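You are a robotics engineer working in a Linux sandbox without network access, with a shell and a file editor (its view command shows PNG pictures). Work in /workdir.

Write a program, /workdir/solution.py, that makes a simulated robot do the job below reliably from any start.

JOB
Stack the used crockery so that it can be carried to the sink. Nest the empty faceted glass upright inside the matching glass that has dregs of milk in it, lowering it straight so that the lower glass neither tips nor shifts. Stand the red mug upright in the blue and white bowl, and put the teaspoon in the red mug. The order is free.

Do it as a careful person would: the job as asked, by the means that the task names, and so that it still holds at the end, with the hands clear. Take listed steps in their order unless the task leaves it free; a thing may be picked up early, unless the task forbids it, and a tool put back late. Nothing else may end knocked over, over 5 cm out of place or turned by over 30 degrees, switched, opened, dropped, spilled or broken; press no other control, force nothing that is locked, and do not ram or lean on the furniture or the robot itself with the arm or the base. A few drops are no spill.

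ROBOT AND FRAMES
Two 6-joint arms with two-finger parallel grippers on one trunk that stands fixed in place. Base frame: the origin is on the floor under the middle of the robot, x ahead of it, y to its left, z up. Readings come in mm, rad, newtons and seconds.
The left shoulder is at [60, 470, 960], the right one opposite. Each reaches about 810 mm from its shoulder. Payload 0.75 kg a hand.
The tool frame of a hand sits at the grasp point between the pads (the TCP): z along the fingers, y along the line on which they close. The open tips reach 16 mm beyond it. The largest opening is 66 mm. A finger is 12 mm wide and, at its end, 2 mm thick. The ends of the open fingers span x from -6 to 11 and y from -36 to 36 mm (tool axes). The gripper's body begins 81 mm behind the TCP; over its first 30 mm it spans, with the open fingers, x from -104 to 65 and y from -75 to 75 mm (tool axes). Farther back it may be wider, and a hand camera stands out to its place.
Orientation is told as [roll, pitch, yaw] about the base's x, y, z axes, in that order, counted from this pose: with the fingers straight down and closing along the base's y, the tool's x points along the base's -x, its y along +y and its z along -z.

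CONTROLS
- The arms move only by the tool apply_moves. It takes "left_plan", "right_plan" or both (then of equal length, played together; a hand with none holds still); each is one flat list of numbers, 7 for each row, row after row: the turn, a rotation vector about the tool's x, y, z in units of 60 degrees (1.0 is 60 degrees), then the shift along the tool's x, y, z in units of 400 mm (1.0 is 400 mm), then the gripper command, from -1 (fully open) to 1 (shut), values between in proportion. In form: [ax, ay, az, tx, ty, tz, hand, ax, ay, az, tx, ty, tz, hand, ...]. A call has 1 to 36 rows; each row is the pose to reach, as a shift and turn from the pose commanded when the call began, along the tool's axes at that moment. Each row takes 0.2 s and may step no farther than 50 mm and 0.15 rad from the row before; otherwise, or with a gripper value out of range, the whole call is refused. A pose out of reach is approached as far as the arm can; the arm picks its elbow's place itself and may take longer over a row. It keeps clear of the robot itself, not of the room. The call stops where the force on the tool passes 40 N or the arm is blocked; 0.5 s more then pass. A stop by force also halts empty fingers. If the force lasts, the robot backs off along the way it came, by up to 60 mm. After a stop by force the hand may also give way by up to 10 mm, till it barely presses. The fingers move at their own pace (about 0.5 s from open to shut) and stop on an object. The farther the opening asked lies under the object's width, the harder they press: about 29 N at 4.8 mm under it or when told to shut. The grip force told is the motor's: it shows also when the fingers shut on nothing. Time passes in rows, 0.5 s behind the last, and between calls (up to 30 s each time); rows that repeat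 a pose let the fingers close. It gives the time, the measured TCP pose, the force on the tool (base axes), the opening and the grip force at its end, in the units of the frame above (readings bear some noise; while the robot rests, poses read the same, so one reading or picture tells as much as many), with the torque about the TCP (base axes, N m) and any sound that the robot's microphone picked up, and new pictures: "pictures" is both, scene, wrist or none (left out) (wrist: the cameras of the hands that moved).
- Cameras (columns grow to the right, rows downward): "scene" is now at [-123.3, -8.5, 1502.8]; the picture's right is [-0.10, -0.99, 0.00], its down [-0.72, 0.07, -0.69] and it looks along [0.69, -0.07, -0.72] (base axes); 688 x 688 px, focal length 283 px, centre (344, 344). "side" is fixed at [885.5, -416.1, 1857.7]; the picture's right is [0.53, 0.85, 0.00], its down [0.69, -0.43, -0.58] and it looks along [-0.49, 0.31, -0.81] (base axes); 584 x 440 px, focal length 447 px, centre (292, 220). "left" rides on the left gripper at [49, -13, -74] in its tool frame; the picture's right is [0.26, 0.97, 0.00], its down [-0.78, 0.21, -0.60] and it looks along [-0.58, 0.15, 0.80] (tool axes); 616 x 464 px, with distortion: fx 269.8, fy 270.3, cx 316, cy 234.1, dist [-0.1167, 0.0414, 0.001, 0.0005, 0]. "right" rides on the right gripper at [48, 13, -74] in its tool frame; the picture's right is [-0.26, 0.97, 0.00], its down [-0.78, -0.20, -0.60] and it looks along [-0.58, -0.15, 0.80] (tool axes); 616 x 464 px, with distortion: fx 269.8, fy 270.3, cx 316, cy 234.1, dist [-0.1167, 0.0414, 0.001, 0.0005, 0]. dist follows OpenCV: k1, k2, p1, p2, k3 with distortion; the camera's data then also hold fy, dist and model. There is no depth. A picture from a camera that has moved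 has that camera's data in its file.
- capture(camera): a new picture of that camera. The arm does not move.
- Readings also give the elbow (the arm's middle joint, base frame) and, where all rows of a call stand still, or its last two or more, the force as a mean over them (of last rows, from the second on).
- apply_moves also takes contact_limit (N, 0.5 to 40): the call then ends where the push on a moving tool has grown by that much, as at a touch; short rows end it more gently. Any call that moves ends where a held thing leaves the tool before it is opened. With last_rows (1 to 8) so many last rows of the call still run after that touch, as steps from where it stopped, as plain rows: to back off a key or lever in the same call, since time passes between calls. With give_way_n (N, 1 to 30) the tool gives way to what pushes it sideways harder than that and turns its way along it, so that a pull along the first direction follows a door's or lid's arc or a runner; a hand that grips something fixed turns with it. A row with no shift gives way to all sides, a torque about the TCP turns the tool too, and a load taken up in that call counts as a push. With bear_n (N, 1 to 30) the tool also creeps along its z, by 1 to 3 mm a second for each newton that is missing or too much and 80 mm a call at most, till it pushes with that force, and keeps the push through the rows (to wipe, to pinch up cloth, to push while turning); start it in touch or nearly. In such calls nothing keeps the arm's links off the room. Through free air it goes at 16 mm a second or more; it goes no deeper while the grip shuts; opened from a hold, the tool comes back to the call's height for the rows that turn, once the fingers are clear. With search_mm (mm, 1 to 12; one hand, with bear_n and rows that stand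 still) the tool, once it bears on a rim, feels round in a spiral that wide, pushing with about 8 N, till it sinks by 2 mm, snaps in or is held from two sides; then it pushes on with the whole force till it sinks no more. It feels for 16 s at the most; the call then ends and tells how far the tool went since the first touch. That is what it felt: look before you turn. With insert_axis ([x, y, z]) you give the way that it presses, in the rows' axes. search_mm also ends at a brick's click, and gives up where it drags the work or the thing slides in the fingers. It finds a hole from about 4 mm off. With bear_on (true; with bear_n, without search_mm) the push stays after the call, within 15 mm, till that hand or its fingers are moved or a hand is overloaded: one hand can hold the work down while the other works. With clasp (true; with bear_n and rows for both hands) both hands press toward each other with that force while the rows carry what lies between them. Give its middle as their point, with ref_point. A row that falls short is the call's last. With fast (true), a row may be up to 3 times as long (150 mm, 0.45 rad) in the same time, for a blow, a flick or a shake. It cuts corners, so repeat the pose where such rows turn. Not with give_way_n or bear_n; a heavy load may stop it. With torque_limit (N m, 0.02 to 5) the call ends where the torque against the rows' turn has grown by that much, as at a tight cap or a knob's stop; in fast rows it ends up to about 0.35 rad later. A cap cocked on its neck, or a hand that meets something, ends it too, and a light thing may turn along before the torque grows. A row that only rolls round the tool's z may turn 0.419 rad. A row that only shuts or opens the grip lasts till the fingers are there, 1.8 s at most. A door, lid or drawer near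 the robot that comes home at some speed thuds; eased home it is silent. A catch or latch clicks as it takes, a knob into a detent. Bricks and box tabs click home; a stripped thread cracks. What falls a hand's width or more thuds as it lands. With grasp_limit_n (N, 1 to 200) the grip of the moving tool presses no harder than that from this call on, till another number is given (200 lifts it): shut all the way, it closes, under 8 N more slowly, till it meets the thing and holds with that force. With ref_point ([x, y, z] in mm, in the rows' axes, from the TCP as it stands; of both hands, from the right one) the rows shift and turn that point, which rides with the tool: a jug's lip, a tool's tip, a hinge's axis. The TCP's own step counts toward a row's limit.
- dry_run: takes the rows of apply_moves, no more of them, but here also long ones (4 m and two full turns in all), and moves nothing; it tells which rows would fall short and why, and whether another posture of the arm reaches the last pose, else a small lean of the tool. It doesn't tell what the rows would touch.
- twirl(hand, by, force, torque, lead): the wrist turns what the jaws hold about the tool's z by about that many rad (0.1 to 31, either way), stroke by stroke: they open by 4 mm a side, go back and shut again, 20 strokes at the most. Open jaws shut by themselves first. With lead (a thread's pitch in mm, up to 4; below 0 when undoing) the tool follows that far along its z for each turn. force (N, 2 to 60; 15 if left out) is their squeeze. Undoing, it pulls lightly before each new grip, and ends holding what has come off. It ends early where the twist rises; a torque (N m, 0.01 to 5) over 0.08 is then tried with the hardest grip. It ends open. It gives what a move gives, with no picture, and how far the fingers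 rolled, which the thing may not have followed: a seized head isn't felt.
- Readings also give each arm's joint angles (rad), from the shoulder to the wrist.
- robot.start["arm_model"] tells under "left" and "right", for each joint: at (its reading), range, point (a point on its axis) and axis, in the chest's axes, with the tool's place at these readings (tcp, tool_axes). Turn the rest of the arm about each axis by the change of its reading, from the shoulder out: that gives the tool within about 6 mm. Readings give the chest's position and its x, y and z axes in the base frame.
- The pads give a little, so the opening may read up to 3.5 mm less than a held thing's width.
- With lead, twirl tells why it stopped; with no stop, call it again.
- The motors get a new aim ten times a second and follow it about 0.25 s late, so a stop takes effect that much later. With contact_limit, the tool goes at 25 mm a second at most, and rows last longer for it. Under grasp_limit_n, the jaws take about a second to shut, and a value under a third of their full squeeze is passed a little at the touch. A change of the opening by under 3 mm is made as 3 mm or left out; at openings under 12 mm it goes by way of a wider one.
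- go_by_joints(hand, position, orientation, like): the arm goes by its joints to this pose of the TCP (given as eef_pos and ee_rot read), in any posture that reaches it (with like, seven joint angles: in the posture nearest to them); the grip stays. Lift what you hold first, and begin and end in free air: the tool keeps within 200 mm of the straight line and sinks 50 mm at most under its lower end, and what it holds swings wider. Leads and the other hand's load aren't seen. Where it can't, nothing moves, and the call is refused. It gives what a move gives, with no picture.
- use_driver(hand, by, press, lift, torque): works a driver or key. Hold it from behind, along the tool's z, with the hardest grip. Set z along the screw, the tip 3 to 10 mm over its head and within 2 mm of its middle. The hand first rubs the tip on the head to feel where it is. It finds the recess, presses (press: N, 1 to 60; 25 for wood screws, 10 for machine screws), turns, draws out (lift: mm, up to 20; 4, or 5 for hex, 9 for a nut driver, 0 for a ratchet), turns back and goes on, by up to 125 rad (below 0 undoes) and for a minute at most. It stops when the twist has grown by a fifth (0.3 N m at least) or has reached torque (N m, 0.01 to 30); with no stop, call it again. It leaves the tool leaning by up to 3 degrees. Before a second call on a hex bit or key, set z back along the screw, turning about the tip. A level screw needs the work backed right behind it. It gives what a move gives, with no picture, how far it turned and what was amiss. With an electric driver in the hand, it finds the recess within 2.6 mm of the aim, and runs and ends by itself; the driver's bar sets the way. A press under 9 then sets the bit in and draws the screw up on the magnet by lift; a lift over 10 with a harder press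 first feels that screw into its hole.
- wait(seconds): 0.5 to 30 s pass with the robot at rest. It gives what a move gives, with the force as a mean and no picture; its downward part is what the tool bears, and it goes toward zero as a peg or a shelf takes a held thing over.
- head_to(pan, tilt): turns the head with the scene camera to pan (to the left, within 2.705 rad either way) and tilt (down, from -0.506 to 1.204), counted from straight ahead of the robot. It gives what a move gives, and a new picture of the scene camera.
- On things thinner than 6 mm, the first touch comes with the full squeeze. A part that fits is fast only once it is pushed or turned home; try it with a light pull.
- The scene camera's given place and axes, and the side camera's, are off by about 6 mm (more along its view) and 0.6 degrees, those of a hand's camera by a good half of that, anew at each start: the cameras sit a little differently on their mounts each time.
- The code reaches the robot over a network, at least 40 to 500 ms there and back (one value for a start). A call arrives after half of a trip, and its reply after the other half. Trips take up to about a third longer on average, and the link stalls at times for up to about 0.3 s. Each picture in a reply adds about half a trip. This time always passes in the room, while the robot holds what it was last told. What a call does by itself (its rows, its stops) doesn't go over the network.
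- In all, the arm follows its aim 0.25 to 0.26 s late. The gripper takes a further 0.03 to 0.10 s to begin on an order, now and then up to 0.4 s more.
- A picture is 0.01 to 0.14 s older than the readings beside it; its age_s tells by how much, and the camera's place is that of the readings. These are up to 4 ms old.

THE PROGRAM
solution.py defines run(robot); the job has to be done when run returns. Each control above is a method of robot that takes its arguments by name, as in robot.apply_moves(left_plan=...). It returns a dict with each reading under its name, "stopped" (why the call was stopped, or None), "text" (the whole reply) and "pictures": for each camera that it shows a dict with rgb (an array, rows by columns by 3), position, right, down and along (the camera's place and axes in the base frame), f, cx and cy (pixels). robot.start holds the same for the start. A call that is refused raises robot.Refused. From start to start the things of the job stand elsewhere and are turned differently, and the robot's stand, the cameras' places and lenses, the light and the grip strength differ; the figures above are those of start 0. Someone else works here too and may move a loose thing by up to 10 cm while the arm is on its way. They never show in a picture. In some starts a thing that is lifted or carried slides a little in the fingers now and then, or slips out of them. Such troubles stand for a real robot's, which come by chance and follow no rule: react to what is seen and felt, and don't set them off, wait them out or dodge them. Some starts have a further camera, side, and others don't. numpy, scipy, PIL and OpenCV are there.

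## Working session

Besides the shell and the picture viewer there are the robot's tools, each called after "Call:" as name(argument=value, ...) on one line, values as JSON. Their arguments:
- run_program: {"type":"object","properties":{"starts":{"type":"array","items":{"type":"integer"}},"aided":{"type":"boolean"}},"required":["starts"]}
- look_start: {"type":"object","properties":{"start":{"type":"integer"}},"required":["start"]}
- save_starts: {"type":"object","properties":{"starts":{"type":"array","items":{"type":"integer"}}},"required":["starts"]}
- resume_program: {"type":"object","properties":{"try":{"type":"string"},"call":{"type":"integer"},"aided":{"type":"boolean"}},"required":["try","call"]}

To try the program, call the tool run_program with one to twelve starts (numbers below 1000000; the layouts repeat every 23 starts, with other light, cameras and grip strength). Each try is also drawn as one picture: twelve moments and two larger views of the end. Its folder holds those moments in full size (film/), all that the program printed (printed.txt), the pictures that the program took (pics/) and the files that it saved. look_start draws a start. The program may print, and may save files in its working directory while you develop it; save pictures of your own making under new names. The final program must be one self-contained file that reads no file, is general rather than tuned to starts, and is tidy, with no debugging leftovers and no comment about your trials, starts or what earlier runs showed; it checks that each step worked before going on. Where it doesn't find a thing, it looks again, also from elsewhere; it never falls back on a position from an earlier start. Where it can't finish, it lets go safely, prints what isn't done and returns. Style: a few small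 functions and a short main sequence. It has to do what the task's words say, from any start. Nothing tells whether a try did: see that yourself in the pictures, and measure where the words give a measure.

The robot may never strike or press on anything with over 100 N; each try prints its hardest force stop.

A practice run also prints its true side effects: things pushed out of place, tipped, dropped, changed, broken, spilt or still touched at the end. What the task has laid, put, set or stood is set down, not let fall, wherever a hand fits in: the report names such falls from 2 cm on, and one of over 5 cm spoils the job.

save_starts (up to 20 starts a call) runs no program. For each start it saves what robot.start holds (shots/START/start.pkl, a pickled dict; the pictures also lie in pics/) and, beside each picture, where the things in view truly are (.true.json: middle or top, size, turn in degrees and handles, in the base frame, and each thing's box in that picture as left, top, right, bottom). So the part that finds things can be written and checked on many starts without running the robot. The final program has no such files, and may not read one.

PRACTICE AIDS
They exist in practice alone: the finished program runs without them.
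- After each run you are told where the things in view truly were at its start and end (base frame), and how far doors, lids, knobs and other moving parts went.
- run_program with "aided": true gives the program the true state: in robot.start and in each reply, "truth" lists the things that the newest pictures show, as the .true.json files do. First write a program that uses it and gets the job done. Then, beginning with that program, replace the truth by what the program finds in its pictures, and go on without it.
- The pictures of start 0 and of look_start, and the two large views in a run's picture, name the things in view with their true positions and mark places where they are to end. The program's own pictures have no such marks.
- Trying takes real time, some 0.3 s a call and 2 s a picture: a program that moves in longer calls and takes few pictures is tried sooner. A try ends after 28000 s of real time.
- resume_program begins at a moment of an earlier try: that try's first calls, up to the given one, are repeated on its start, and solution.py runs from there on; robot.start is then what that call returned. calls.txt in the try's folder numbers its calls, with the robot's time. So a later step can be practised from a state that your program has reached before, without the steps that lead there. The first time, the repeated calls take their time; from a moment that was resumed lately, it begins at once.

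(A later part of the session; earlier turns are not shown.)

```bash
cd /workdir; ls; wc -l src/*.py core.py
```

```text
__pycache__
ba.py
build.sh
core.py
core_old.py
crop2.py
crops.py
dev.py
dev_solution.py
ed.py
harness.py
kin.py
lm.py
lv.py
mont.py
pics
runs
shots
solution.py
src
src_bak5
src_bak6
src_bak7
src_bak8
start0
t1.py
t10.py
t11.py
t12.py
t13.py
t14.py
t15.py
t16.py
t17.py
t18.py
t19.py
t2.py
t20.py
t21.py
t22.py
t23.py
t24.py
t25.py
t26.py
t27.py
t28.py
t29.py
t3.py
t30.py
t31.py
t32.py
t33.py
t34.py
t35.py
t36.py
t37.py
t38.py
t39.py
t4.py
t40.py
t41.py
t42.py
t43.py
t44.py
t45.py
t46.py
t47.py
t48.py
t49.py
t5.py
t50.py
t51.py
t52.py
t53.py
t54.pkl
t54.py
t55.py
t56.py
t57.pkl
t57.py
t58.py
t59.py
t6.py
t60.py
t61.py
t62.py
t7.py
t8.py
t9.py
tab.py
v
vis.py
   133 src/a_geom.py
   183 src/b_view.py
   153 src/c_find.py
   195 src/d_things.py
   194 src/e_hand.py
    77 src/f_plan.py
   210 src/g_job.py
  1145 core.py
  2290 total
```

```bash
cd /workdir; cat src/a_geom.py src/b_view.py src/c_find.py
```

```text
"""Stack the used crockery: glass into glass, mug into bowl, teaspoon into mug.

The head camera finds the things roughly. Each hand then works by its own camera, whose true
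pose it gets from the grain of the counter, because the arms' readings are some degrees off.
Lengths are in mm, angles in rad, and poses are 4x4 matrices in the base frame.
"""
import itertools
from dataclasses import dataclass

import cv2
import numpy as np
from scipy.optimize import least_squares
from scipy.spatial.transform import Rotation

COUNTER = 920.0
UP = np.array([0.0, 0.0, 1.0])
DEG = np.pi / 180


class Trouble(Exception):
    """A step did not work out."""


# ---------------------------------------------------------------- geometry

def pose(position=(0, 0, 0), turn=(0, 0, 0)):
    """Pose from a position and a rotation vector."""
    T = np.eye(4)
    T[:3, :3] = cv2.Rodrigues(np.array(turn, float))[0]
    T[:3, 3] = position
    return T


def poses_at(points):
    poses = np.tile(np.eye(4), points.shape[:-1] + (1, 1))
    poses[..., :3, 3] = points
    return poses


def turn_x(angle):
    return pose(turn=(angle, 0, 0))


def turn_y(angle):
    return pose(turn=(0, angle, 0))


def turn_z(angle):
    return pose(turn=(0, 0, angle))


def turns(degrees):
    """Turns about z all the way round, so many degrees apart."""
    return np.array([turn_z(angle * DEG) for angle in range(0, 360, degrees)])


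def turn_of(T):
    return Rotation.from_matrix(T[:3, :3]).as_rotvec()


def carry(T, points):
    return np.asarray(points) @ T[:3, :3].T + T[:3, 3]


def nudged(T, change):
    """T shifted by change[:3] and turned about its own origin by change[3:] (base axes)."""
    out = pose(turn=change[3:]) @ T
    out[:3, 3] = T[:3, 3] + change[:3]
    return out


def raised(T, height):
    return pose(UP * height) @ T


def difference(T, base):
    """The change that nudges base to T."""
    return np.r_[T[:3, 3] - base[:3, 3], turn_of(T @ inv(base))]


def heading(vector):
    return np.arctan2(vector[1], vector[0])


def spokes(count):
    angles = np.arange(count) * 2 * np.pi / count
    return np.stack([np.cos(angles), np.sin(angles), 0 * angles], -1)


def level_grid(middle, half, height, step):
    """Points of a level square or rectangle; rows run along x and columns along y."""
    x, y = (m + np.arange(-h, h + step / 2, step) for m, h in zip(middle, np.ones(2) * half))
    return np.stack(np.broadcast_arrays(x[:, None], y, height), -1)


inv, norm = np.linalg.inv, np.linalg.norm
FINGERS_DOWN = turn_y(np.pi)


# ---------------------------------------------------------------- arm

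UPPER_ARM, FOREARM, WRIST_TO_TCP, ELBOW_OFFSET = 305.9, 300.0, 200.0, 0.1974
WRIST_REACH = 577.0
JOINT_LOW = np.array([-2.0, -1.2, 0.8, -2.9, 0.2, -2.95])
JOINT_HIGH = np.array([2.0, 1.15, 2.75, 2.9, 2.12, 2.95])


def shoulder(side):
    return np.array([60.0, 470.0 if side == "left" else -470.0, 960.0])


def wrist(side, T):
    """Where the wrist is at this tool pose, seen from the shoulder."""
    return T[..., :3, 3] - WRIST_TO_TCP * T[..., :3, 2] - shoulder(side)


def forward(side, joints):
    """Tool pose at six joint angles, counted as on the right arm."""
    pan, lift, elbow, roll, pitch, spin = joints
    return (pose(shoulder(side)) @ turn_z(pan) @ turn_y(lift + ELBOW_OFFSET) @ pose(UP * UPPER_ARM)
            @ turn_y(elbow - ELBOW_OFFSET) @ pose(UP * FOREARM)
            @ turn_z(roll) @ turn_y(pitch) @ turn_z(spin) @ pose(UP * WRIST_TO_TCP))


def inverse(side, T):
    """Joint angles for a tool pose, or for each in a list; beyond its reach the arm comes out straight."""
    x, y, z = wrist(side, T).T
    cosine = (x * x + y * y + z * z - UPPER_ARM ** 2 - FOREARM ** 2) / (2 * UPPER_ARM * FOREARM)
    pan, bend = np.arctan2(y, x), np.arccos(np.clip(cosine, -1, 1))
    lift = np.arctan2(np.hypot(x, y), z) - np.arctan2(FOREARM * np.sin(bend), UPPER_ARM + FOREARM * cosine)
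    M = (Rotation.from_euler("ZY", np.transpose([pan, lift + bend])).inv().as_matrix() @ T[..., :3, :3]).T
    return np.transpose([pan, lift - ELBOW_OFFSET, bend + ELBOW_OFFSET, np.arctan2(M[2, 1], M[2, 0]),
                         np.arccos(np.clip(M[2, 2], -1, 1)), np.arctan2(M[1, 2], -M[0, 2])])


# ---------------------------------------------------------------- pictures

GREY = (1 / 3, 1 / 3, 1 / 3)


class View:
    """A picture, as logarithms of its colours with nan where it is masked, and its camera."""

    def __init__(self, picture):
        self.tone = np.log(picture["rgb"].astype(np.float32) + 10)
        self.focal = np.array([picture["f"], picture.get("fy", picture["f"])])
        self.centre = np.array([picture["cx"], picture["cy"]]) - 0.5
        self.dist = picture.get("dist", np.zeros(5))
        self.camera = pose(picture["position"])
        axes = np.array([picture["right"], picture["down"], picture["along"]]).T
        self.camera[:3, :3] = Rotation.from_matrix(axes).as_matrix()

    def pixels(self, points):
        x, y, z = np.moveaxis(carry(inv(self.camera), points).astype(np.float32), -1, 0)
        x, y = x / np.maximum(z, 1), y / np.maximum(z, 1)
        k1, k2, p1, p2, k3 = self.dist
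        r2 = np.minimum(x * x + y * y, 4)
        gain = 1 + r2 * (k1 + r2 * (k2 + r2 * k3)) + 2 * (p1 * y + p2 * x)
        return np.stack([x * gain + p2 * r2, y * gain + p1 * r2], -1) * self.focal + self.centre

    def sample(self, points, mix=GREY):
        """This mix of the colours, or these columns of mixes, where the points appear."""
        pixels = self.pixels(points).astype(np.float32)
        flat = np.resize(pixels, (pixels.size // 2000 + 1, 1000, 2))
        values = cv2.remap(self.tone, flat, None, cv2.INTER_LINEAR, borderValue=(np.nan,) * 3)
        return values.reshape(-1, 3)[:pixels.size // 2].reshape(pixels.shape[:-1] + (3,)) @ np.float32(mix)

    def pixel_size(self, point):
        return norm(point - self.camera[:3, 3]) / self.focal[0]

    def hide(self, points):
        """Mask what lies within the outline of these points."""
        cv2.fillConvexPoly(self.tone, cv2.convexHull(self.pixels(points).astype(np.int32)), (np.nan,) * 3)


def finger_points(gap, slack=0.0, step=6.0):
    """Corners of cuts through both fingers in the tool frame: (finger, cut, corner, xyz)."""
    back = np.arange(-slack, 72, step)
    cuts = [[(3.5 + edge * (5 + flare * b + slack), gap / 2 + thick * b + out, 16 - b)
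             for flare, thick, out in ((0.36, 0.08, -slack), (0.2, 0.5, 2 + slack))
             for edge in (-1, 1)] for b in back]
    return np.array([cuts, np.multiply(cuts, (1, -1, 1))])


def hand_view(picture, tool, mount, gap):
    """A hand camera's view with the tool at this pose, and the fingers masked."""
    view = View(picture)
    view.camera = tool @ mount
    for finger in finger_points(gap, slack=1.5):
        for near, far in zip(finger, finger[1:]):
            view.hide(carry(tool, np.r_[near, far]))
    return view


def calibrate_mount(pictures, mount):
    """The camera's true pose on the hand, from the outline of the wide open fingertips."""
    corners = np.array([(-11.9, 36.5, -12.4), (-1.5, 33.2, 16), (8.8, 33.2, 16), (9, 34.5, 16),
                        (12.2, 46.6, -5.2)])
    edges = [(corners[0], corners[1], (-1, -1, 0)), (corners[1], corners[2], (0, -1, 0)),
             (corners[3], corners[4], (1, 0, 0))]
    outline = np.array([[(a + (b - a) * t + np.multiply(out, s)) * (1, side, 1)
                         for a, b, out in edges for t in np.linspace(0.1, 0.9, 8) for side in (1, -1)]
                        for s in (-0.6, 0.6)])
    views = [View(picture) for picture in pictures]
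    for view in views:
        view.camera = mount
    best = np.zeros(3)
    for step, count in ((1.0, 11), (0.25, 5)):
        shifts = best + step * np.array(list(itertools.product(range(-count, count + 1), repeat=3)))
        score = 0
        for view in views:
            inside, outside = view.sample(outline[:, None] - shifts[:, None], np.eye(3))
            score = score + np.minimum(np.nan_to_num(norm(outside - inside, axis=-1)), 0.4).mean(1)
        best = shifts[np.argmax(score)]
    return pose(best) @ mount


def grain(view, points):
    """The counter's fine grain at a grid of points, and where it can be seen."""
    grey = view.sample(points)
    seen = cv2.erode(np.isfinite(grey).astype(np.uint8), np.ones((7, 7)))
    grey = np.nan_to_num(grey, nan=4.5)
    detail = cv2.GaussianBlur(grey, (0, 0), 0.8) - cv2.GaussianBlur(grey, (0, 0), 3.0)
    return np.clip(detail, -0.08, 0.08), seen


def match_grain(a, b, edge, reach, patch=11):
    """Spots of the counter that both views show, as rays in the frames of their cameras."""
    middle = (a.camera[:3, 3] + b.camera[:3, 3]) / 2
    step = max(a.camera[2, 3] - COUNTER, b.camera[2, 3] - COUNTER) / a.focal[0]
    points = level_grid(middle, 320 * step, COUNTER, step)
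    (first, first_seen), (second, second_seen) = grain(a, points), grain(b, points)
    usable = cv2.erode(first_seen & second_seen & (points[..., 0] > edge + 10), np.ones((2 * patch + 1,) * 2))
    wide = patch + int(reach / step)
    pairs = []
    for i, j in itertools.product(range(wide, len(points) - wide, 16), repeat=2):
        if not usable[i, j]:
            continue
        fit = cv2.matchTemplate(second[i - wide:i + wide + 1, j - wide:j + wide + 1],
                                first[i - patch:i + patch + 1, j - patch:j + patch + 1],
                                cv2.TM_CCOEFF_NORMED)
        u, v = np.unravel_index(fit.argmax(), fit.shape)
        if fit[u, v] > 0.45 and 0 < min(u, v) and max(u, v) < len(fit) - 1:
            shift = np.array([u + peak_offset(*fit[u - 1:u + 2, v]), v + peak_offset(*fit[u, v - 1:v + 2])])
            pairs.append((points[i, j], points[i, j] + np.r_[shift - wide + patch, 0] * step))
    if len(pairs) < 15:
        return None
    pairs = np.array(pairs)
    _, good = cv2.findHomography(pairs[:, 0, :2].copy(), pairs[:, 1, :2].copy(), cv2.RANSAC, 0.7 * step)
    if good is None or good.sum() < 15:
        return None
    pairs = pairs[good.ravel() > 0][::good.sum() // 80 + 1]
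    return carry(inv(a.camera), pairs[:, 0]), carry(inv(b.camera), pairs[:, 1])


def peak_offset(before, peak, after):
    return 0.5 * (before - after) / np.minimum(before - 2 * peak + after, -1e-6)


class Survey:
    """An arm's true geometry: the errors of its joints and of its camera's seat are fitted so
    that its pictures agree on the level counter."""

    DOUBT = np.repeat([1.5 * DEG, 2.5 * DEG, 1.5, 0.5 * DEG], 3)

    def __init__(self, side, mount, edge):
        self.side, self.mount, self.edge = side, mount, edge
        self.errors = np.zeros(12)
        self.views, self.readings, self.matches = [], [], {}

    def tool(self, joints):
        """The true tool pose at these joint readings."""
        return forward(self.side, joints + self.errors[:6]) @ pose(*self.errors[6:].reshape(2, 3))

    def joints(self, tool):
        """The joint readings at this true tool pose."""
        return inverse(self.side, tool @ inv(pose(*self.errors[6:].reshape(2, 3)))) - self.errors[:6]

    def add(self, view, joints):
        """Take in a view and tie it to some earlier ones, as far as they fit."""
        apart = [norm(difference(view.camera, old.camera) * (1, 1, 1, 30, 30, 30)) for old in self.views]
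        order = [i for i in np.argsort(apart) if 25 < apart[i] < 300]
        new = len(self.views)
        self.views.append(view)
        self.readings.append(joints)
        for reach in (16, 4) if order else ():
            for old in order[:2] + order[2:][len(order) // 3:][:1]:
                rays = match_grain(self.views[old], view, self.edge, reach)
                if rays is not None:
                    self.matches[old, new] = rays
            self.adjust()
        while self.matches:
            strains = [np.sqrt(np.mean(off ** 2)) for off in self.misfits(self.errors)[2:]]
            if max(strains) < 1.2:
                break
            del self.matches[list(self.matches)[np.argmax(strains)]]
            self.adjust()

    def misfits(self, errors):
        """How unlikely these errors are in themselves, and how many pixels each match is off."""
        self.errors, parts = errors, []
        tools = [self.tool(joints) for joints in self.readings]
        for view, tool in zip(self.views, tools):
            view.camera = tool @ self.mount
        for (i, j), (rays, seen) in self.matches.items():
            a, b = self.views[i], self.views[j]
            rays = rays @ a.camera[:3, :3].T
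            spots = carry(inv(b.camera), a.camera[:3, 3] + rays * (COUNTER - a.camera[2, 3]) / rays[:, 2:])
            parts.append(((spots[:, :2] / spots[:, 2:] - seen[:, :2] / seen[:, 2:]) * b.focal).ravel())
        shift = (tools[0] - forward(self.side, self.readings[0]))[:3, 3]
        return [errors / self.DOUBT, shift / 4] + parts

    def adjust(self):
        fit = least_squares(lambda share: np.concatenate(self.misfits(share * self.DOUBT)),
                            self.errors / self.DOUBT, max_nfev=5)
        self.misfits(fit.x * self.DOUBT)


# ---------------------------------------------------------------- finding things

@dataclass(frozen=True)
class Ring:
    """A circle that shows on a vessel, so deep under the rim: a dark line of some width, or
    else a step in brightness. One behind opaque walls shows only through a mouth of some radius."""
    radius: float
    mix: tuple
    clear: float
    line: float = 0.0
    depth: float = 0.0
    mouth: float = 0.0

    def contrast(self, view, rims, rays, offsets=0.0):
        """How the circle stands out along these rays, with 1 for clearly and nan for hidden."""
        outward = (rims[..., :3, :3] @ rays[..., None])[..., 0]
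        points = rims[..., :3, 3] - self.depth * rims[..., :3, 2] + (self.radius + offsets) * outward
        width = max(self.line or 1.2, (1.6 if self.line else 1.2) * view.pixel_size(points.reshape(-1, 3).mean(0)))
        across = (-1, -0.25, 0.25, 1) if self.line else (-1, 1)
        inner, *on, outer = view.sample(np.array([points + s * width * outward for s in across]), self.mix)
        contrast = (np.minimum(inner, outer) - sum(on) / 2 if self.line else inner - outer) / self.clear
        if self.mouth:
            eye = view.camera[:3, 3] - rims[..., :3, 3]
            height = (eye * rims[..., :3, 2]).sum(-1, keepdims=True)
            entry = eye + (points - view.camera[:3, 3]) * height / (height + self.depth)
            contrast = np.where(norm(entry, axis=-1) < self.mouth, contrast, np.nan)
        return contrast

    def score(self, view, rims):
        """The share of the circle that stands out, for each of these poses of the rim."""
        total = seen = 0
        for spoke in spokes(36):
            contrast = self.contrast(view, rims, spoke)
            total, seen = total + np.nan_to_num(np.clip(contrast, -0.3, 1)), seen + np.isfinite(contrast)
        return total / np.maximum(seen, 18)

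    def trace(self, view, rim, reach):
        """Spots within reach of the circle at which it stands out, and how many were looked for."""
        rays, offsets = spokes(90), np.linspace(-reach, reach, 33)
        contrast = cv2.GaussianBlur(self.contrast(view, rim, rays[:, None], offsets[:, None]), (9, 1), 0)
        seen, peak = np.isfinite(contrast).all(1), np.nan_to_num(contrast).argmax(1)
        found = seen & (np.nan_to_num(contrast).max(1) > 0.4) & (peak > 0) & (peak < 32)
        return carry(rim, rays * (self.radius + offsets[peak, None]) - UP * self.depth)[found], seen.sum()

    def misses(self, view, rim, spots):
        """By how much the lines of sight to these spots miss the circle."""
        back = pose(UP * self.depth) @ inv(rim)
        eye = carry(back, view.camera[:3, 3])
        lines = carry(back, spots) - eye
        return norm(eye - lines * eye[2] / lines[:, 2:], axis=1) - self.radius


def fit_rim(view, rings, rim, doubt):
    """The pose near rim at which the rings fit best, given how far each of its six parts may
    be off, and the share that agrees with it of what shows of the first ring, or of the first two."""
    noise, share = max(1.0, view.pixel_size(rim[:3, 3])), np.zeros(6)

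    def moved(share):
        return rim @ pose(*(share * doubt).reshape(2, 3))

    for reach in (4, 2.5, 2):
        traces = [ring.trace(view, moved(share), reach * noise) for ring in rings]

        def misfit(share):
            return np.concatenate([ring.misses(view, moved(share), spots) / noise
                                   for ring, (spots, _) in zip(rings, traces)] + [2 * share])

        share = least_squares(misfit, share, loss="soft_l1").x
    hits, tries = np.cumsum([((abs(ring.misses(view, moved(share), spots)) < 1.5 * noise).sum(), looked_for)
                             for ring, (spots, looked_for) in zip(rings[:2], traces)], 0).T
    return moved(share), max(hits / np.maximum(tries, 30))


def scattered(doubt, spread, count=3000):
    """Small changes of a pose, from none up to so many times the doubt in its six parts."""
    changes = np.random.default_rng(0).normal(size=(count, 6)) * doubt * np.linspace(0, spread, count)[:, None]
    poses = poses_at(changes[:, :3])
    poses[:, :3, :3] = Rotation.from_rotvec(changes[:, 3:]).as_matrix()
    return poses


GLASS_RIM = Ring(40.4, GREY, 0.17, line=3.0)
GLASS_LEDGE = Ring(36.0, GREY, 0.17, line=2.2, depth=22)
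GLASS_FLOOR = Ring(27.3, GREY, 0.15, line=2.0, depth=80)
MILK = Ring(27.0, GREY, 0.5)
MUG_RIM = Ring(38.3, (0, 0.5, 0.5), 0.5)
MUG_FLOOR = Ring(33.7, GREY, -0.15, depth=84.5, mouth=34)
BOWL_RIM = Ring(74.0, (1, 0, 0), 0.5)
RED, BLUE = (1.7, -0.85, -0.85), (-10, 0, 10)
MILK_LEVEL = COUNTER + 17


def peaks(score, poses, apart, count=12):
    """The highest local peaks of a map of scores, each with its pose."""
    tops = score >= cv2.dilate(score, np.ones((2 * apart + 1,) * 2))
    return sorted(zip(score[tops], poses[tops]), key=lambda peak: -peak[0])[:count]


def spoon_edges():
    """Points on the outlines of the spoon's handle and of its bowl, each with its way outward."""
    x, turn = np.r_[-69, -68.3, -66.5, np.linspace(-63, 19, 13)], np.linspace(2.7, 0, 16)
    half = np.interp(x, (-69, -68.3, -66.5, -63, -50, 10), (0, 2, 3.6, 4.3, 4.1, 2.2))
    x, half = np.array([x, 47 + 23 * np.cos(turn)]), np.array([half, 14.3 * np.sin(turn)])
    points = np.stack([x, half, np.interp(x, (-70, -50, 15, 30, 70), (2.5, 3.5, 13, 10, 9))], -1)
    out = np.cross(UP, np.gradient(points, axis=1))
    out /= norm(out, axis=-1, keepdims=True)
    return [np.concatenate([part, part * (1, -1, 1)], 1) for part in (points, out)]


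def sharpness(view, poses, edges, clear, unseen):
    """How much of each of these outlines shows as a change of colour, for each pose of their thing."""
    points, out = edges
    width = max(0.7, view.pixel_size(poses[0, :3, 3]))
    inside, outside = (view.sample((points + side * width * out) @ poses[:, None, :3, :3].swapaxes(2, 3)
                                   + poses[:, None, None, :3, 3], np.eye(3)) for side in (-1, 1))
    return np.nan_to_num(np.minimum(norm(outside - inside, axis=-1) / clear, 1), nan=unseen).mean(-1)


def oddness(view, points, step):
    """From 0 to 1, how unlike the counter round it each point of a level grid looks."""
    colours = view.sample(points, np.array([GREY, (-3, 3, 0), (0, 2, -2)]).T)
    seen = np.isfinite(colours).all(-1)
    colours = np.nan_to_num(colours - np.ma.median(np.ma.masked_invalid(colours), 1, keepdims=True).filled(0))
    around = cv2.medianBlur(np.clip(128 + 80 * colours, 0, 255).astype(np.uint8), int(25 / step) * 2 + 1)
    odd = norm(cv2.GaussianBlur(colours, (0, 0), 1.2 / step) - (around - 127.5) / 80, axis=-1)
    return np.where(seen, np.clip(odd / np.median(odd[seen]) / 3 - 0.4, 0, 1), 0.15).astype(np.float32)


def match_spoon(view, middle, reach):
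    """Poses round a point at which something like a handle and a bowl lies, the likeliest first."""
    step, half = max(1.5, 0.6 * view.pixel_size(middle)), 100
    points = level_grid(middle, np.add(reach, half), COUNTER, step)
    odd, size, eye = oddness(view, points, step), int(half / step), view.camera[:3, 3] - middle
    scores = []
    for turn in turns(5):
        score = 1
        for edge, out, depths in zip(*spoon_edges(), ((-2.5, -2), (-9, -5, -2))):
            kernel = np.zeros((2 * size + 1,) * 2, np.float32)
            for offset, weight in [(depth, 1 / len(depths)) for depth in depths] + [(5, -0.5), (7, -0.5)]:
                spots = eye + (carry(turn, edge + offset * out) - eye) * eye[2] / (eye[2] - edge[:, 2:])
                np.add.at(kernel, tuple(np.clip(np.rint(spots[:, :2].T / step).astype(int), -size, size) + size), weight)
            score = score * np.maximum(cv2.filter2D(odd, -1, kernel), 0)[size:-size, size:-size]
        scores.append(score)
    return peaks(np.max(scores, 0), poses_at(points[size:-size, size:-size]) @ turns(5)[np.argmax(scores, 0)], int(40 / step))


def find_edge(view):
    """Where the counter begins: its front is lighter than the cupboard under it."""
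    points = level_grid((350, 0), (200, 300), COUNTER - 38, 3)
    rows = np.ma.median(np.ma.masked_invalid(view.sample(points, (0, 0.5, 0.5))), 1)
    return points[(rows[2:] - rows[:-2]).argmax() + 1, 0, 0]
```

```bash
cd /workdir; cat src/d_things.py src/e_hand.py
```

```text
# ---------------------------------------------------------------- the things

STANDING = np.array([5, 5, 1e-3, 1e-5, 1e-5, 1e-5])
CLOSE_BY = np.array([5, 5, 3, 1e-5, 1e-5, 1e-5])
LOOSE = np.array([4, 4, 3, 4 * DEG, 4 * DEG, 1e-5])
PINCHED = np.array([2, 0.6, 3, 1.5 * DEG, 3 * DEG, 1 * DEG])


@dataclass(eq=False)
class Vessel:
    """A round piece of crockery. Its pose is that of the middle of its rim, with x toward a
    handle; its levels are the rim's heights on the counter and in the vessel that it goes into."""
    name: str
    rings: tuple
    levels: tuple
    tint: tuple = None
    milk: bool = False
    handle: bool = False
    pinch: float = 0.0
    depth: float = 0.0
    pose: np.ndarray = None
    gaps, sink, leeway, strip = (1.0, 14.0), 0, 14, 310

    def __post_init__(self):
        self.ring, self.height, self.opaque = self.rings[0], self.levels[0], self.tint is not None
        self.posts = np.array([(0, 0, 0, self.ring.radius + 3)] + [(55, 0, -8, 25)] * self.handle)

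    def outline(self):
        rays = spokes(16)
        body = np.r_[rays * (self.ring.radius + 3), rays * self.ring.radius - UP * self.height]
        return np.r_[body, [(78, 0, -15), (78, 0, -60)]] if self.handle else body

    def is_raised(self, rim):
        return rim[2, 3] > COUNTER + self.height + 7

    def looks_right(self, view, rim):
        """Whether the vessel with this rim has the colour, or the milk or none, that it should."""
        if self.opaque:
            wall = [spokes(36) * (self.ring.radius + 1 - 0.1 * depth) - UP * depth for depth in (0, 3, 10, 25)]
            return (view.sample(carry(rim, wall), self.tint) > 1).any(0).mean() > 0.15 or self.ring.score(view, rim) > 0.9
        pool = level_grid(rim[:2, 3], 4 * max(1, view.pixel_size(rim[:3, 3])), MILK_LEVEL, 1.5)
        milk = MILK.score(view, poses_at(pool)).max() > 0.45
        stacked = max(self.ring.score(view, poses_at(pool + UP * rise)).max() for rise in (102, 106)) > 0.4
        return np.isfinite(view.sample(pool)).any() and (milk or stacked) == (self.milk or self.is_raised(rim))

    def candidates(self, view, middle, reach):
        """Poses round a point at which the view shows such a vessel, the likeliest first."""
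        step = max(1.5, 0.7 * view.pixel_size(middle))
        rims = poses_at(level_grid(middle, reach, middle[2], step))
        score = self.ring.score(view, rims)
        if self.milk:
            score += cv2.dilate(MILK.score(view, raised(rims, MILK_LEVEL - middle[2])), np.ones((7, 7)))
        return [rim for _, rim in sorted(peaks(score, rims, int(30 / step)),
                                         key=lambda peak: -peak[0] - 0.35 * self.looks_right(view, peak[1]))]

    def best_of(self, view, rims, handicaps=0):
        return rims[np.argmax(sum(ring.score(view, rims) for ring in self.rings) - handicaps)]

    def measure(self, view, near, doubt=STANDING):
        """The exact pose close to this one, or None if the view does not show the vessel there."""
        for level in sorted(self.levels, key=lambda level: abs(COUNTER + level - near[2, 3])):
            if (rim := self.measure_at(view, near, level, doubt)) is not None:
                return rim
        return None

    def measure_at(self, view, near, level, doubt=STANDING):
        sight, loose = (near - view.camera)[:3, 3], level > self.height
        middles = [near[:3, 3] + sight * (COUNTER + level + rise - near[2, 3]) / sight[2]
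                   for rise in ((0, 4, 8) if loose else (0,))]
        rims = np.concatenate([poses_at(level_grid(at, 12, at[2], 1)).reshape(-1, 4, 4) for at in middles])
        rim = rims[self.ring.score(view, rims).argmax()] @ turn_z(heading(near[:, 0]))
        if loose and self.opaque:
            rim = self.best_of(view, rim @ scattered(LOOSE * (0.3, 0.3, 1, 1, 1, 1), 2))
        rim, agreement = fit_rim(view, self.rings[:2], rim, LOOSE if loose else doubt)
        return rim if (agreement > 0.6 and self.is_raised(rim) if loose else agreement > 0.45) else None

    def measure_held(self, view, tool, hold, gap):
        """The vessel's pose in the hand, where it may have slid from this hold; None if it is not there."""
        def best_near(tool):
            rim = self.best_of(view, tool @ scattered(PINCHED, 2.5) @ hold)
            return self.best_of(view, tool @ scattered(PINCHED, 0.7) @ inv(tool) @ rim)

        slides = np.array([0, 7, 14, 21])
        rims = np.array([best_near(raised(tool, -slide)) for slide in slides])
        rim, agreement = fit_rim(view, self.rings, self.best_of(view, rims, 0.02 * slides), LOOSE)
        return inv(tool) @ rim if agreement > 0.45 else None

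    def has_moved(self, view):
        """Whether the little that shows past a load rules out the vessel's place, or fits another far better."""
        ring, level = (MILK, MILK_LEVEL) if self.milk else (self.ring, self.pose[2, 3])
        points = level_grid(self.pose[:2, 3], 102, level, 1.5)
        contrast = ring.contrast(view, poses_at(points)[:, :, None], spokes(90))
        support = np.nansum(np.clip(contrast, -0.3, 1) - 0.2, -1)
        return support[norm((points - self.pose[:3, 3])[..., :2], axis=-1) < 8].max() < max(support.max() - 13, -0.6)

    def turned(self, views, rim):
        """The rim's pose, turned so that its x points to where the views show a handle."""
        if not self.handle:
            return rim
        bow = np.array([(50, 0, -15), (60, 0, -16), (68, 0, -23), (72, 0, -35), (70, 0, -50), (60, 0, -66)])
        rims = rim @ turns(4)
        points = np.array([[carry(T, bow + (0, aside, 0)) for T in rims] for aside in (0, 13, -13)])
        score = 0
        for view in views:
            on, left, right = np.clip(np.nan_to_num(view.sample(points, self.tint)) - 0.6, 0, 0.6)
            score = score + np.maximum(on - np.maximum(left, right), 0).mean(1)
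        return rims[score.argmax()]

    def grasps(self, side):
        """Ways to pinch the wall at the rim, as (cost, tool pose in the vessel's frame). A glass
        has to be held so that the camera sees its floor."""
        for azimuth, facing, tilt in itertools.product(range(-165, 181, 15), (1, -1), range(-40, 61, 10)):
            averted = (facing > 0) == (side == "left")
            if abs(azimuth) > 50 if self.handle else 20 * averted <= tilt <= 40:
                yield (((tilt - 5) / (30 if self.handle else 20)) ** 2 + 0.5 * (tilt < 0) + 0.3 * averted,
                       turn_z(azimuth * DEG) @ pose((self.ring.radius, 0, -self.pinch / 2 * np.cos(tilt * DEG)))
                       @ turn_z(facing * np.pi / 2) @ FINGERS_DOWN @ turn_y(tilt * DEG)
                       @ pose((-3.5, 0, self.pinch / 2 - 16)))

    def seats(self, target):
        """Poses at rest in the target."""
        seat = pose((-6.5 * self.handle, 0, COUNTER + self.levels[1]))
        return pose((*target.pose[:2, 3], 0)) @ turns(15) @ seat

    def is_in(self, view, target):
        """Whether the view shows the vessel upright in the target."""
        rim = self.measure_at(view, self.seats(target)[0], self.levels[1])
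        if rim is None or rim[2, 2] < np.cos(9.5 * DEG):
            return False
        self.pose = self.turned([view], rim)
        return True


@dataclass(eq=False)
class Spoon:
    """The teaspoon. Its pose is that of the counter under its middle, with x toward its bowl."""
    pose: np.ndarray = None
    name, height, opaque = "teaspoon", 0.0, True
    gaps, sink, depth, leeway, strip = (0.8, 14.0), 8, -3, 18, 220
    posts = np.array([(-55, 0, 14, 20), (-20, 0, 14, 20), (15, 0, 14, 20), (50, 0, 14, 24)])

    def outline(self):
        return np.array([(x, y * half, z) for x, half in ((-72, 6), (-25, 6), (20, 10), (47, 16), (72, 6))
                         for y in (-1, 1) for z in (0, 14)])

    def looks_right(self, view, T):
        return True

    def candidates(self, view, middle, reach):
        return [T for _, T in match_spoon(view, middle, reach)]

    def measure(self, view, near, doubt=STANDING):
        for spread in (2.5, 0.5):
            poses = near @ scattered((4, 2, 0, 0, 0, 2 * DEG), spread)
            scores = sharpness(view, poses, spoon_edges(), 0.3, 0.65)
            near, score = max(zip(poses, scores), key=lambda pair: pair[1].sum())
        return near if (score > (0.78, 0.6)).all() else None

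    def measure_held(self, view, tool, hold, gap):
        """The hold as the handle's end shows it; None if the spoon has slid or swung away from this one."""
        if gap < 5.3:  # Held on edge or by the neck, the handle does not show its end.
            return hold
        out = np.r_[spokes(24)[6:19], [(0, 1, 0), (0, -1, 0)] * 4]
        middles = np.r_[[(-65, 0, 3)] * 13, np.linspace((-62, 0, 3), (-50, 0, 3.5), 8)]
        holds = hold @ poses_at(level_grid((0, 0), (7, 2), 0, 1 / 3)).reshape(-1, 4, 4)
        scores = sharpness(view, tool @ holds, np.array([[middles + 4.3 * out], [out]]), 0.5, 0.4)
        return holds[scores.argmax()] if scores.max() > 0.66 else None

    def turned(self, views, T):
        return T

    def grasps(self, side):
        """Ways to pinch the handle by its edges: near its end, best with fingers that lean toward
        the bowl, or at the raised neck, where they may lean to any side."""
        ways = [(-30, 0, 0), (-48, 0, 0), *itertools.product([0], (0, 180), range(-30, 31, 15))]
        for (along, facing, aside), lean in itertools.product(ways, range(-50, 41, 5)):
            height = 5 * abs(np.sin(lean * DEG)) + AJAR / 2 * abs(np.sin(aside * DEG))
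            yield (((lean - 25) / 30) ** 2 + 3 * (along < -40) if along else 4 + (lean / 40) ** 2 + (aside / 20) ** 2,
                   pose((along, 0, height)) @ turn_z(facing * DEG) @ FINGERS_DOWN @ turn_y(-lean * DEG)
                   @ turn_x(aside * DEG) @ pose((-3.5, 0, -16)))

    def seats(self, target):
        """Poses with the tip on the mug's floor, so steep that the fingers are over its mouth too."""
        return np.concatenate([pose(carry(target.pose, -UP * 45)) @ turns(15) @ pose((11, 0, -44))
                               @ turn_y(pitch * DEG) @ pose((-70, 0, -9)) for pitch in (80, 74)])

    def is_in(self, view, target):
        """Whether the view shows sharp edges in the mug's mouth, besides the edge of its floor."""
        mouth, eye = level_grid((0, 0), 40, 0, 1.0), carry(inv(target.pose), view.camera[:3, 3])
        floor = norm((eye + (mouth - eye) * (1 + MUG_FLOOR.depth / eye[2]))[..., :2], axis=-1)
        grey = view.sample(carry(target.pose, mouth))
        sharp = abs(cv2.GaussianBlur(grey, (0, 0), 1) - cv2.GaussianBlur(grey, (0, 0), 2)) > 0.045
        return sharp[(norm(mouth, axis=-1) < 31) & (abs(floor - MUG_FLOOR.radius) > 8)].mean() > 0.045


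# ---------------------------------------------------------------- hands

WIDE_OPEN, AJAR = 66.0, 28.0
CLEAR_OF_ALL = COUNTER + 160
SAG = np.array([0.0, 0.014, -0.002, 0.0, 0.003, 0.0])
SLACK = np.array([0.002, 0.015, 0.006, 0.0025, 0.0035, 0.003])


class Hand:
    """One arm. Its moves take true poses and allow for the slack that friction gives the joints."""

    def __init__(self, robot, side, edge):
        self.robot, self.side, self.reply = robot, side, robot.start
        self.aim, self.opening, self.sag = self.read, WIDE_OPEN, SAG
        self.load = self.hold = None
        self.open_pictures = [robot.start["pictures"][side]]
        self.told_mount = inv(self.read) @ View(self.open_pictures[0]).camera
        self.survey = Survey(side, self.told_mount, edge)

    @property
    def read(self):
        T = pose(self.reply[self.side + "_eef_pos"])
        T[:3, :3] = Rotation.from_euler("xyz", self.reply[self.side + "_ee_rot"]).as_matrix()
        return T @ FINGERS_DOWN

    @property
    def joints(self):
        return inverse(self.side, self.read)

    @property
    def tool(self):
        return self.survey.tool(self.joints)

    @property
    def gap(self):
        return self.reply[self.side + "_finger_gap"]

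    def room(self, T):
        """How far the tightest joint stays from the end of its working range at this pose."""
        joints = self.survey.joints(T)
        return np.minimum(joints - JOINT_LOW, JOINT_HIGH - joints).min(-1)

    def within_reach(self, T):
        """The pose, drawn level toward the shoulder as far as the arm's length asks for."""
        x, y, z = wrist(self.side, T).T
        excess = np.maximum(1 - np.sqrt(np.maximum(WRIST_REACH ** 2 - z * z, 0)) / np.hypot(x, y), 0)
        return poses_at(np.transpose(-excess * np.array([x, y, 0 * z]))) @ T

    def send(self, aims):
        """Command these poses in turn, and check that the arm was not stopped and kept its load."""
        path = [self.aim]
        for aim in aims:
            start, change = path[-1], difference(aim, path[-1])
            count = int(max(norm(change[:3]) / 45, norm(change[3:]) / 0.145)) + 1
            path += [nudged(start, change * (i + 1) / count) for i in range(count)]
        for first in range(1, len(path), 36):
            rows = inv(self.aim) @ np.array(path[first:first + 36])
            plan = [np.r_[turn_of(row) / (60 * DEG), row[:3, 3] / 400, 1 - 2 * self.opening / WIDE_OPEN]
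                    for row in rows]
            try:
                self.reply = self.robot.apply_moves(**{self.side + "_plan": np.ravel(plan).tolist()})
            except self.robot.Refused as refusal:
                raise Trouble(f"the {self.side} arm refuses a move: {refusal}") from None
            self.aim = self.read if self.reply["stopped"] else self.aim @ rows[-1]
            if self.load and not self.load.gaps[0] < self.gap < self.load.gaps[1]:
                lost, self.load, self.sag = self.load, None, SAG
                lost.pose = pose((*(self.tool @ self.hold)[:2, 3], COUNTER + lost.height))
                raise Trouble(f"the {lost.name} is not between the fingers")
            if self.reply["stopped"]:
                raise Trouble(f"the {self.side} arm {self.reply['stopped']}")

    def follow(self, path):
        """Go through these true poses, aiming each joint ahead by as much as it will trail."""
        start = last = self.joints
        lag, aims = last - inverse(self.side, self.aim), []
        for joints in np.minimum([self.survey.joints(T) for T in path], JOINT_HIGH + 0.06):
            weight = np.array([0, 0.015 * joints[1], 0, 0, 0, 0])
            lag = np.clip(lag - 20 * (joints - last), self.sag - SLACK, self.sag + SLACK + 2 * weight)
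            aims += [forward(self.side, q - lag) for q in ([joints] if aims else [last, joints])]
            last = joints
        self.send(aims + aims[-1:])
        self.sag = self.sag + 0.7 * (abs(last - start) > 0.002) * np.clip(self.joints - last, -0.02, 0.02)

    def lowest(self, T):
        """The height of the lowest point of the load, or else of the fingertips, at this pose."""
        points = carry(self.hold, self.load.outline()) if self.load else [(0, 0, 16)]
        return carry(T, points)[:, 2].min()

    def at_height(self, T, floor):
        return self.within_reach(raised(T, floor - self.lowest(T)))

    def lifted(self, T, floor):
        return self.at_height(T, max(floor, self.lowest(T)))

    def arc(self, target):
        """The tool poses from here to the target if all joints turn evenly."""
        start, end = self.joints, self.survey.joints(target)
        count = int(max(abs(end - start).sum() / 0.14, norm((target - self.tool)[:3, 3]) / 25)) + 1
        return [self.survey.tool(joints) for joints in np.linspace(start, end, count + 1)]

    def route(self, target):
        """That arc, bent so that the load goes straight and leans no more than at its ends."""
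        arc = self.arc(target)
        for T, between in zip(arc, np.linspace(arc[0], target, len(arc))):
            T = pose(turn=np.cross(T[:3, :3] @ between[2, :3], UP)) @ T
            yield pose(((between - T) @ self.hold)[:3, 3]) @ T

    def swing(self, target):
        """Move along the arc to a pose, but never lower than at the lower end."""
        target = self.within_reach(target)
        floor = min(self.lowest(self.tool), self.lowest(target))
        self.follow([self.lifted(T, floor) for T in self.arc(target)[1:]])

    def slide(self, target, step=12.0):
        """Move in a straight line, by so many mm a row."""
        start = self.tool
        change = difference(target, start)
        count = int(max(norm(change[:3]) / step, norm(change[3:]) / 0.05)) + 1
        self.follow([nudged(start, change * (i + 1) / count) for i in range(count)])

    def settle(self, target):
        """Slide to a pose in free air, and correct what is left over."""
        for _ in range(3):
            self.slide(target)
            if norm(difference(target, self.tool) * (1, 1, 0.5, 80, 80, 40)) < 1.3:
                break

    def lower(self, target):
        """Go straight down toward a pose in ever shorter moves till the hand is borne and stays
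        behind, and stop pressing; gives the height over that pose at which it ends."""
        def aim_at(*heights):
            self.send([forward(self.side, self.survey.joints(raised(target, h)) - lag) for h in heights])
            return (self.tool - target)[2, 3]

        self.slide(raised(self.tool, -6), 3)
        lag, pressed = self.joints - inverse(self.side, self.aim), -6
        height = left = (self.tool - target)[2, 3]
        while left > 1.5 and pressed < (4 if self.load and left < 25 else 7):
            step = np.clip(left / 4.5, 3, 8)
            height -= step
            sunk = left - (left := aim_at(height + step / 2, height, height))
            pressed = 0 if sunk > step / 2 else pressed + step - sunk
        return aim_at(height + pressed) if pressed > 2 else left

    def grip(self, opening):
        self.opening = opening
        self.send([self.aim] * 3)

    def let_go(self):
        self.load, self.sag = None, SAG
        self.grip(AJAR)

    def look(self):
        """Take a picture: empty, the hand learns from it where it is, else how it holds its load."""
        picture = self.robot.capture(camera=self.side)["pictures"][self.side]
        if self.opening == WIDE_OPEN and len(self.open_pictures) < 4:
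            self.open_pictures.append(picture)
            self.survey.mount = calibrate_mount(self.open_pictures, self.told_mount)
        view = hand_view(picture, self.tool, self.survey.mount, self.gap)
        if self.load is None:
            self.survey.add(view, self.joints)
            return view
        if (hold := self.load.measure_held(view, self.tool, self.hold, self.gap)) is None:
            raise Trouble(f"the {self.load.name} does not show in the hand")
        self.hold = hold
        if self.load.opaque:
            view.hide(carry(self.tool @ hold, self.load.outline()))
        return view

    def lookout(self, point, distance, spin=0.0):
        """The steepest pose within easy reach from which the fingers point at this point."""
        outward = pose(point) @ turn_z(heading(point - shoulder(self.side)))
        poses = [outward @ FINGERS_DOWN @ turn_y(-tilt * DEG) @ turn_z(spin) @ pose(-UP * distance)
                 for tilt in range(0, 56, 5)]
        return self.lifted(max(poses, key=lambda T: min(self.room(T), 0.15)), CLEAR_OF_ALL)

    def park(self):
        home = pose(shoulder(self.side) + (230, 0, 210)) @ FINGERS_DOWN
        if norm(difference(home, self.tool) * (1, 1, 1, 200, 200, 200)) > 50:
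            self.swing(home)

    def calibrate(self):
        """Look at the counter from several poses till the pictures fit together."""
        for ahead, aside, distance, spin in ((90, 90, 230, 0), (120, 110, 190, 0.3), (130, 90, 190, -0.6),
                                             (150, 150, 200, 0), (160, 200, 180, 0.5), (120, 180, 220, 0)):
            y = shoulder(self.side)[1]
            self.swing(self.lookout(np.array([self.survey.edge + ahead, y - np.sign(y) * aside, COUNTER]),
                                    distance, spin))
            self.look()
            if len(self.survey.matches) > 1:
                return True
        raise Trouble(f"the {self.side} camera cannot make out the counter")
```

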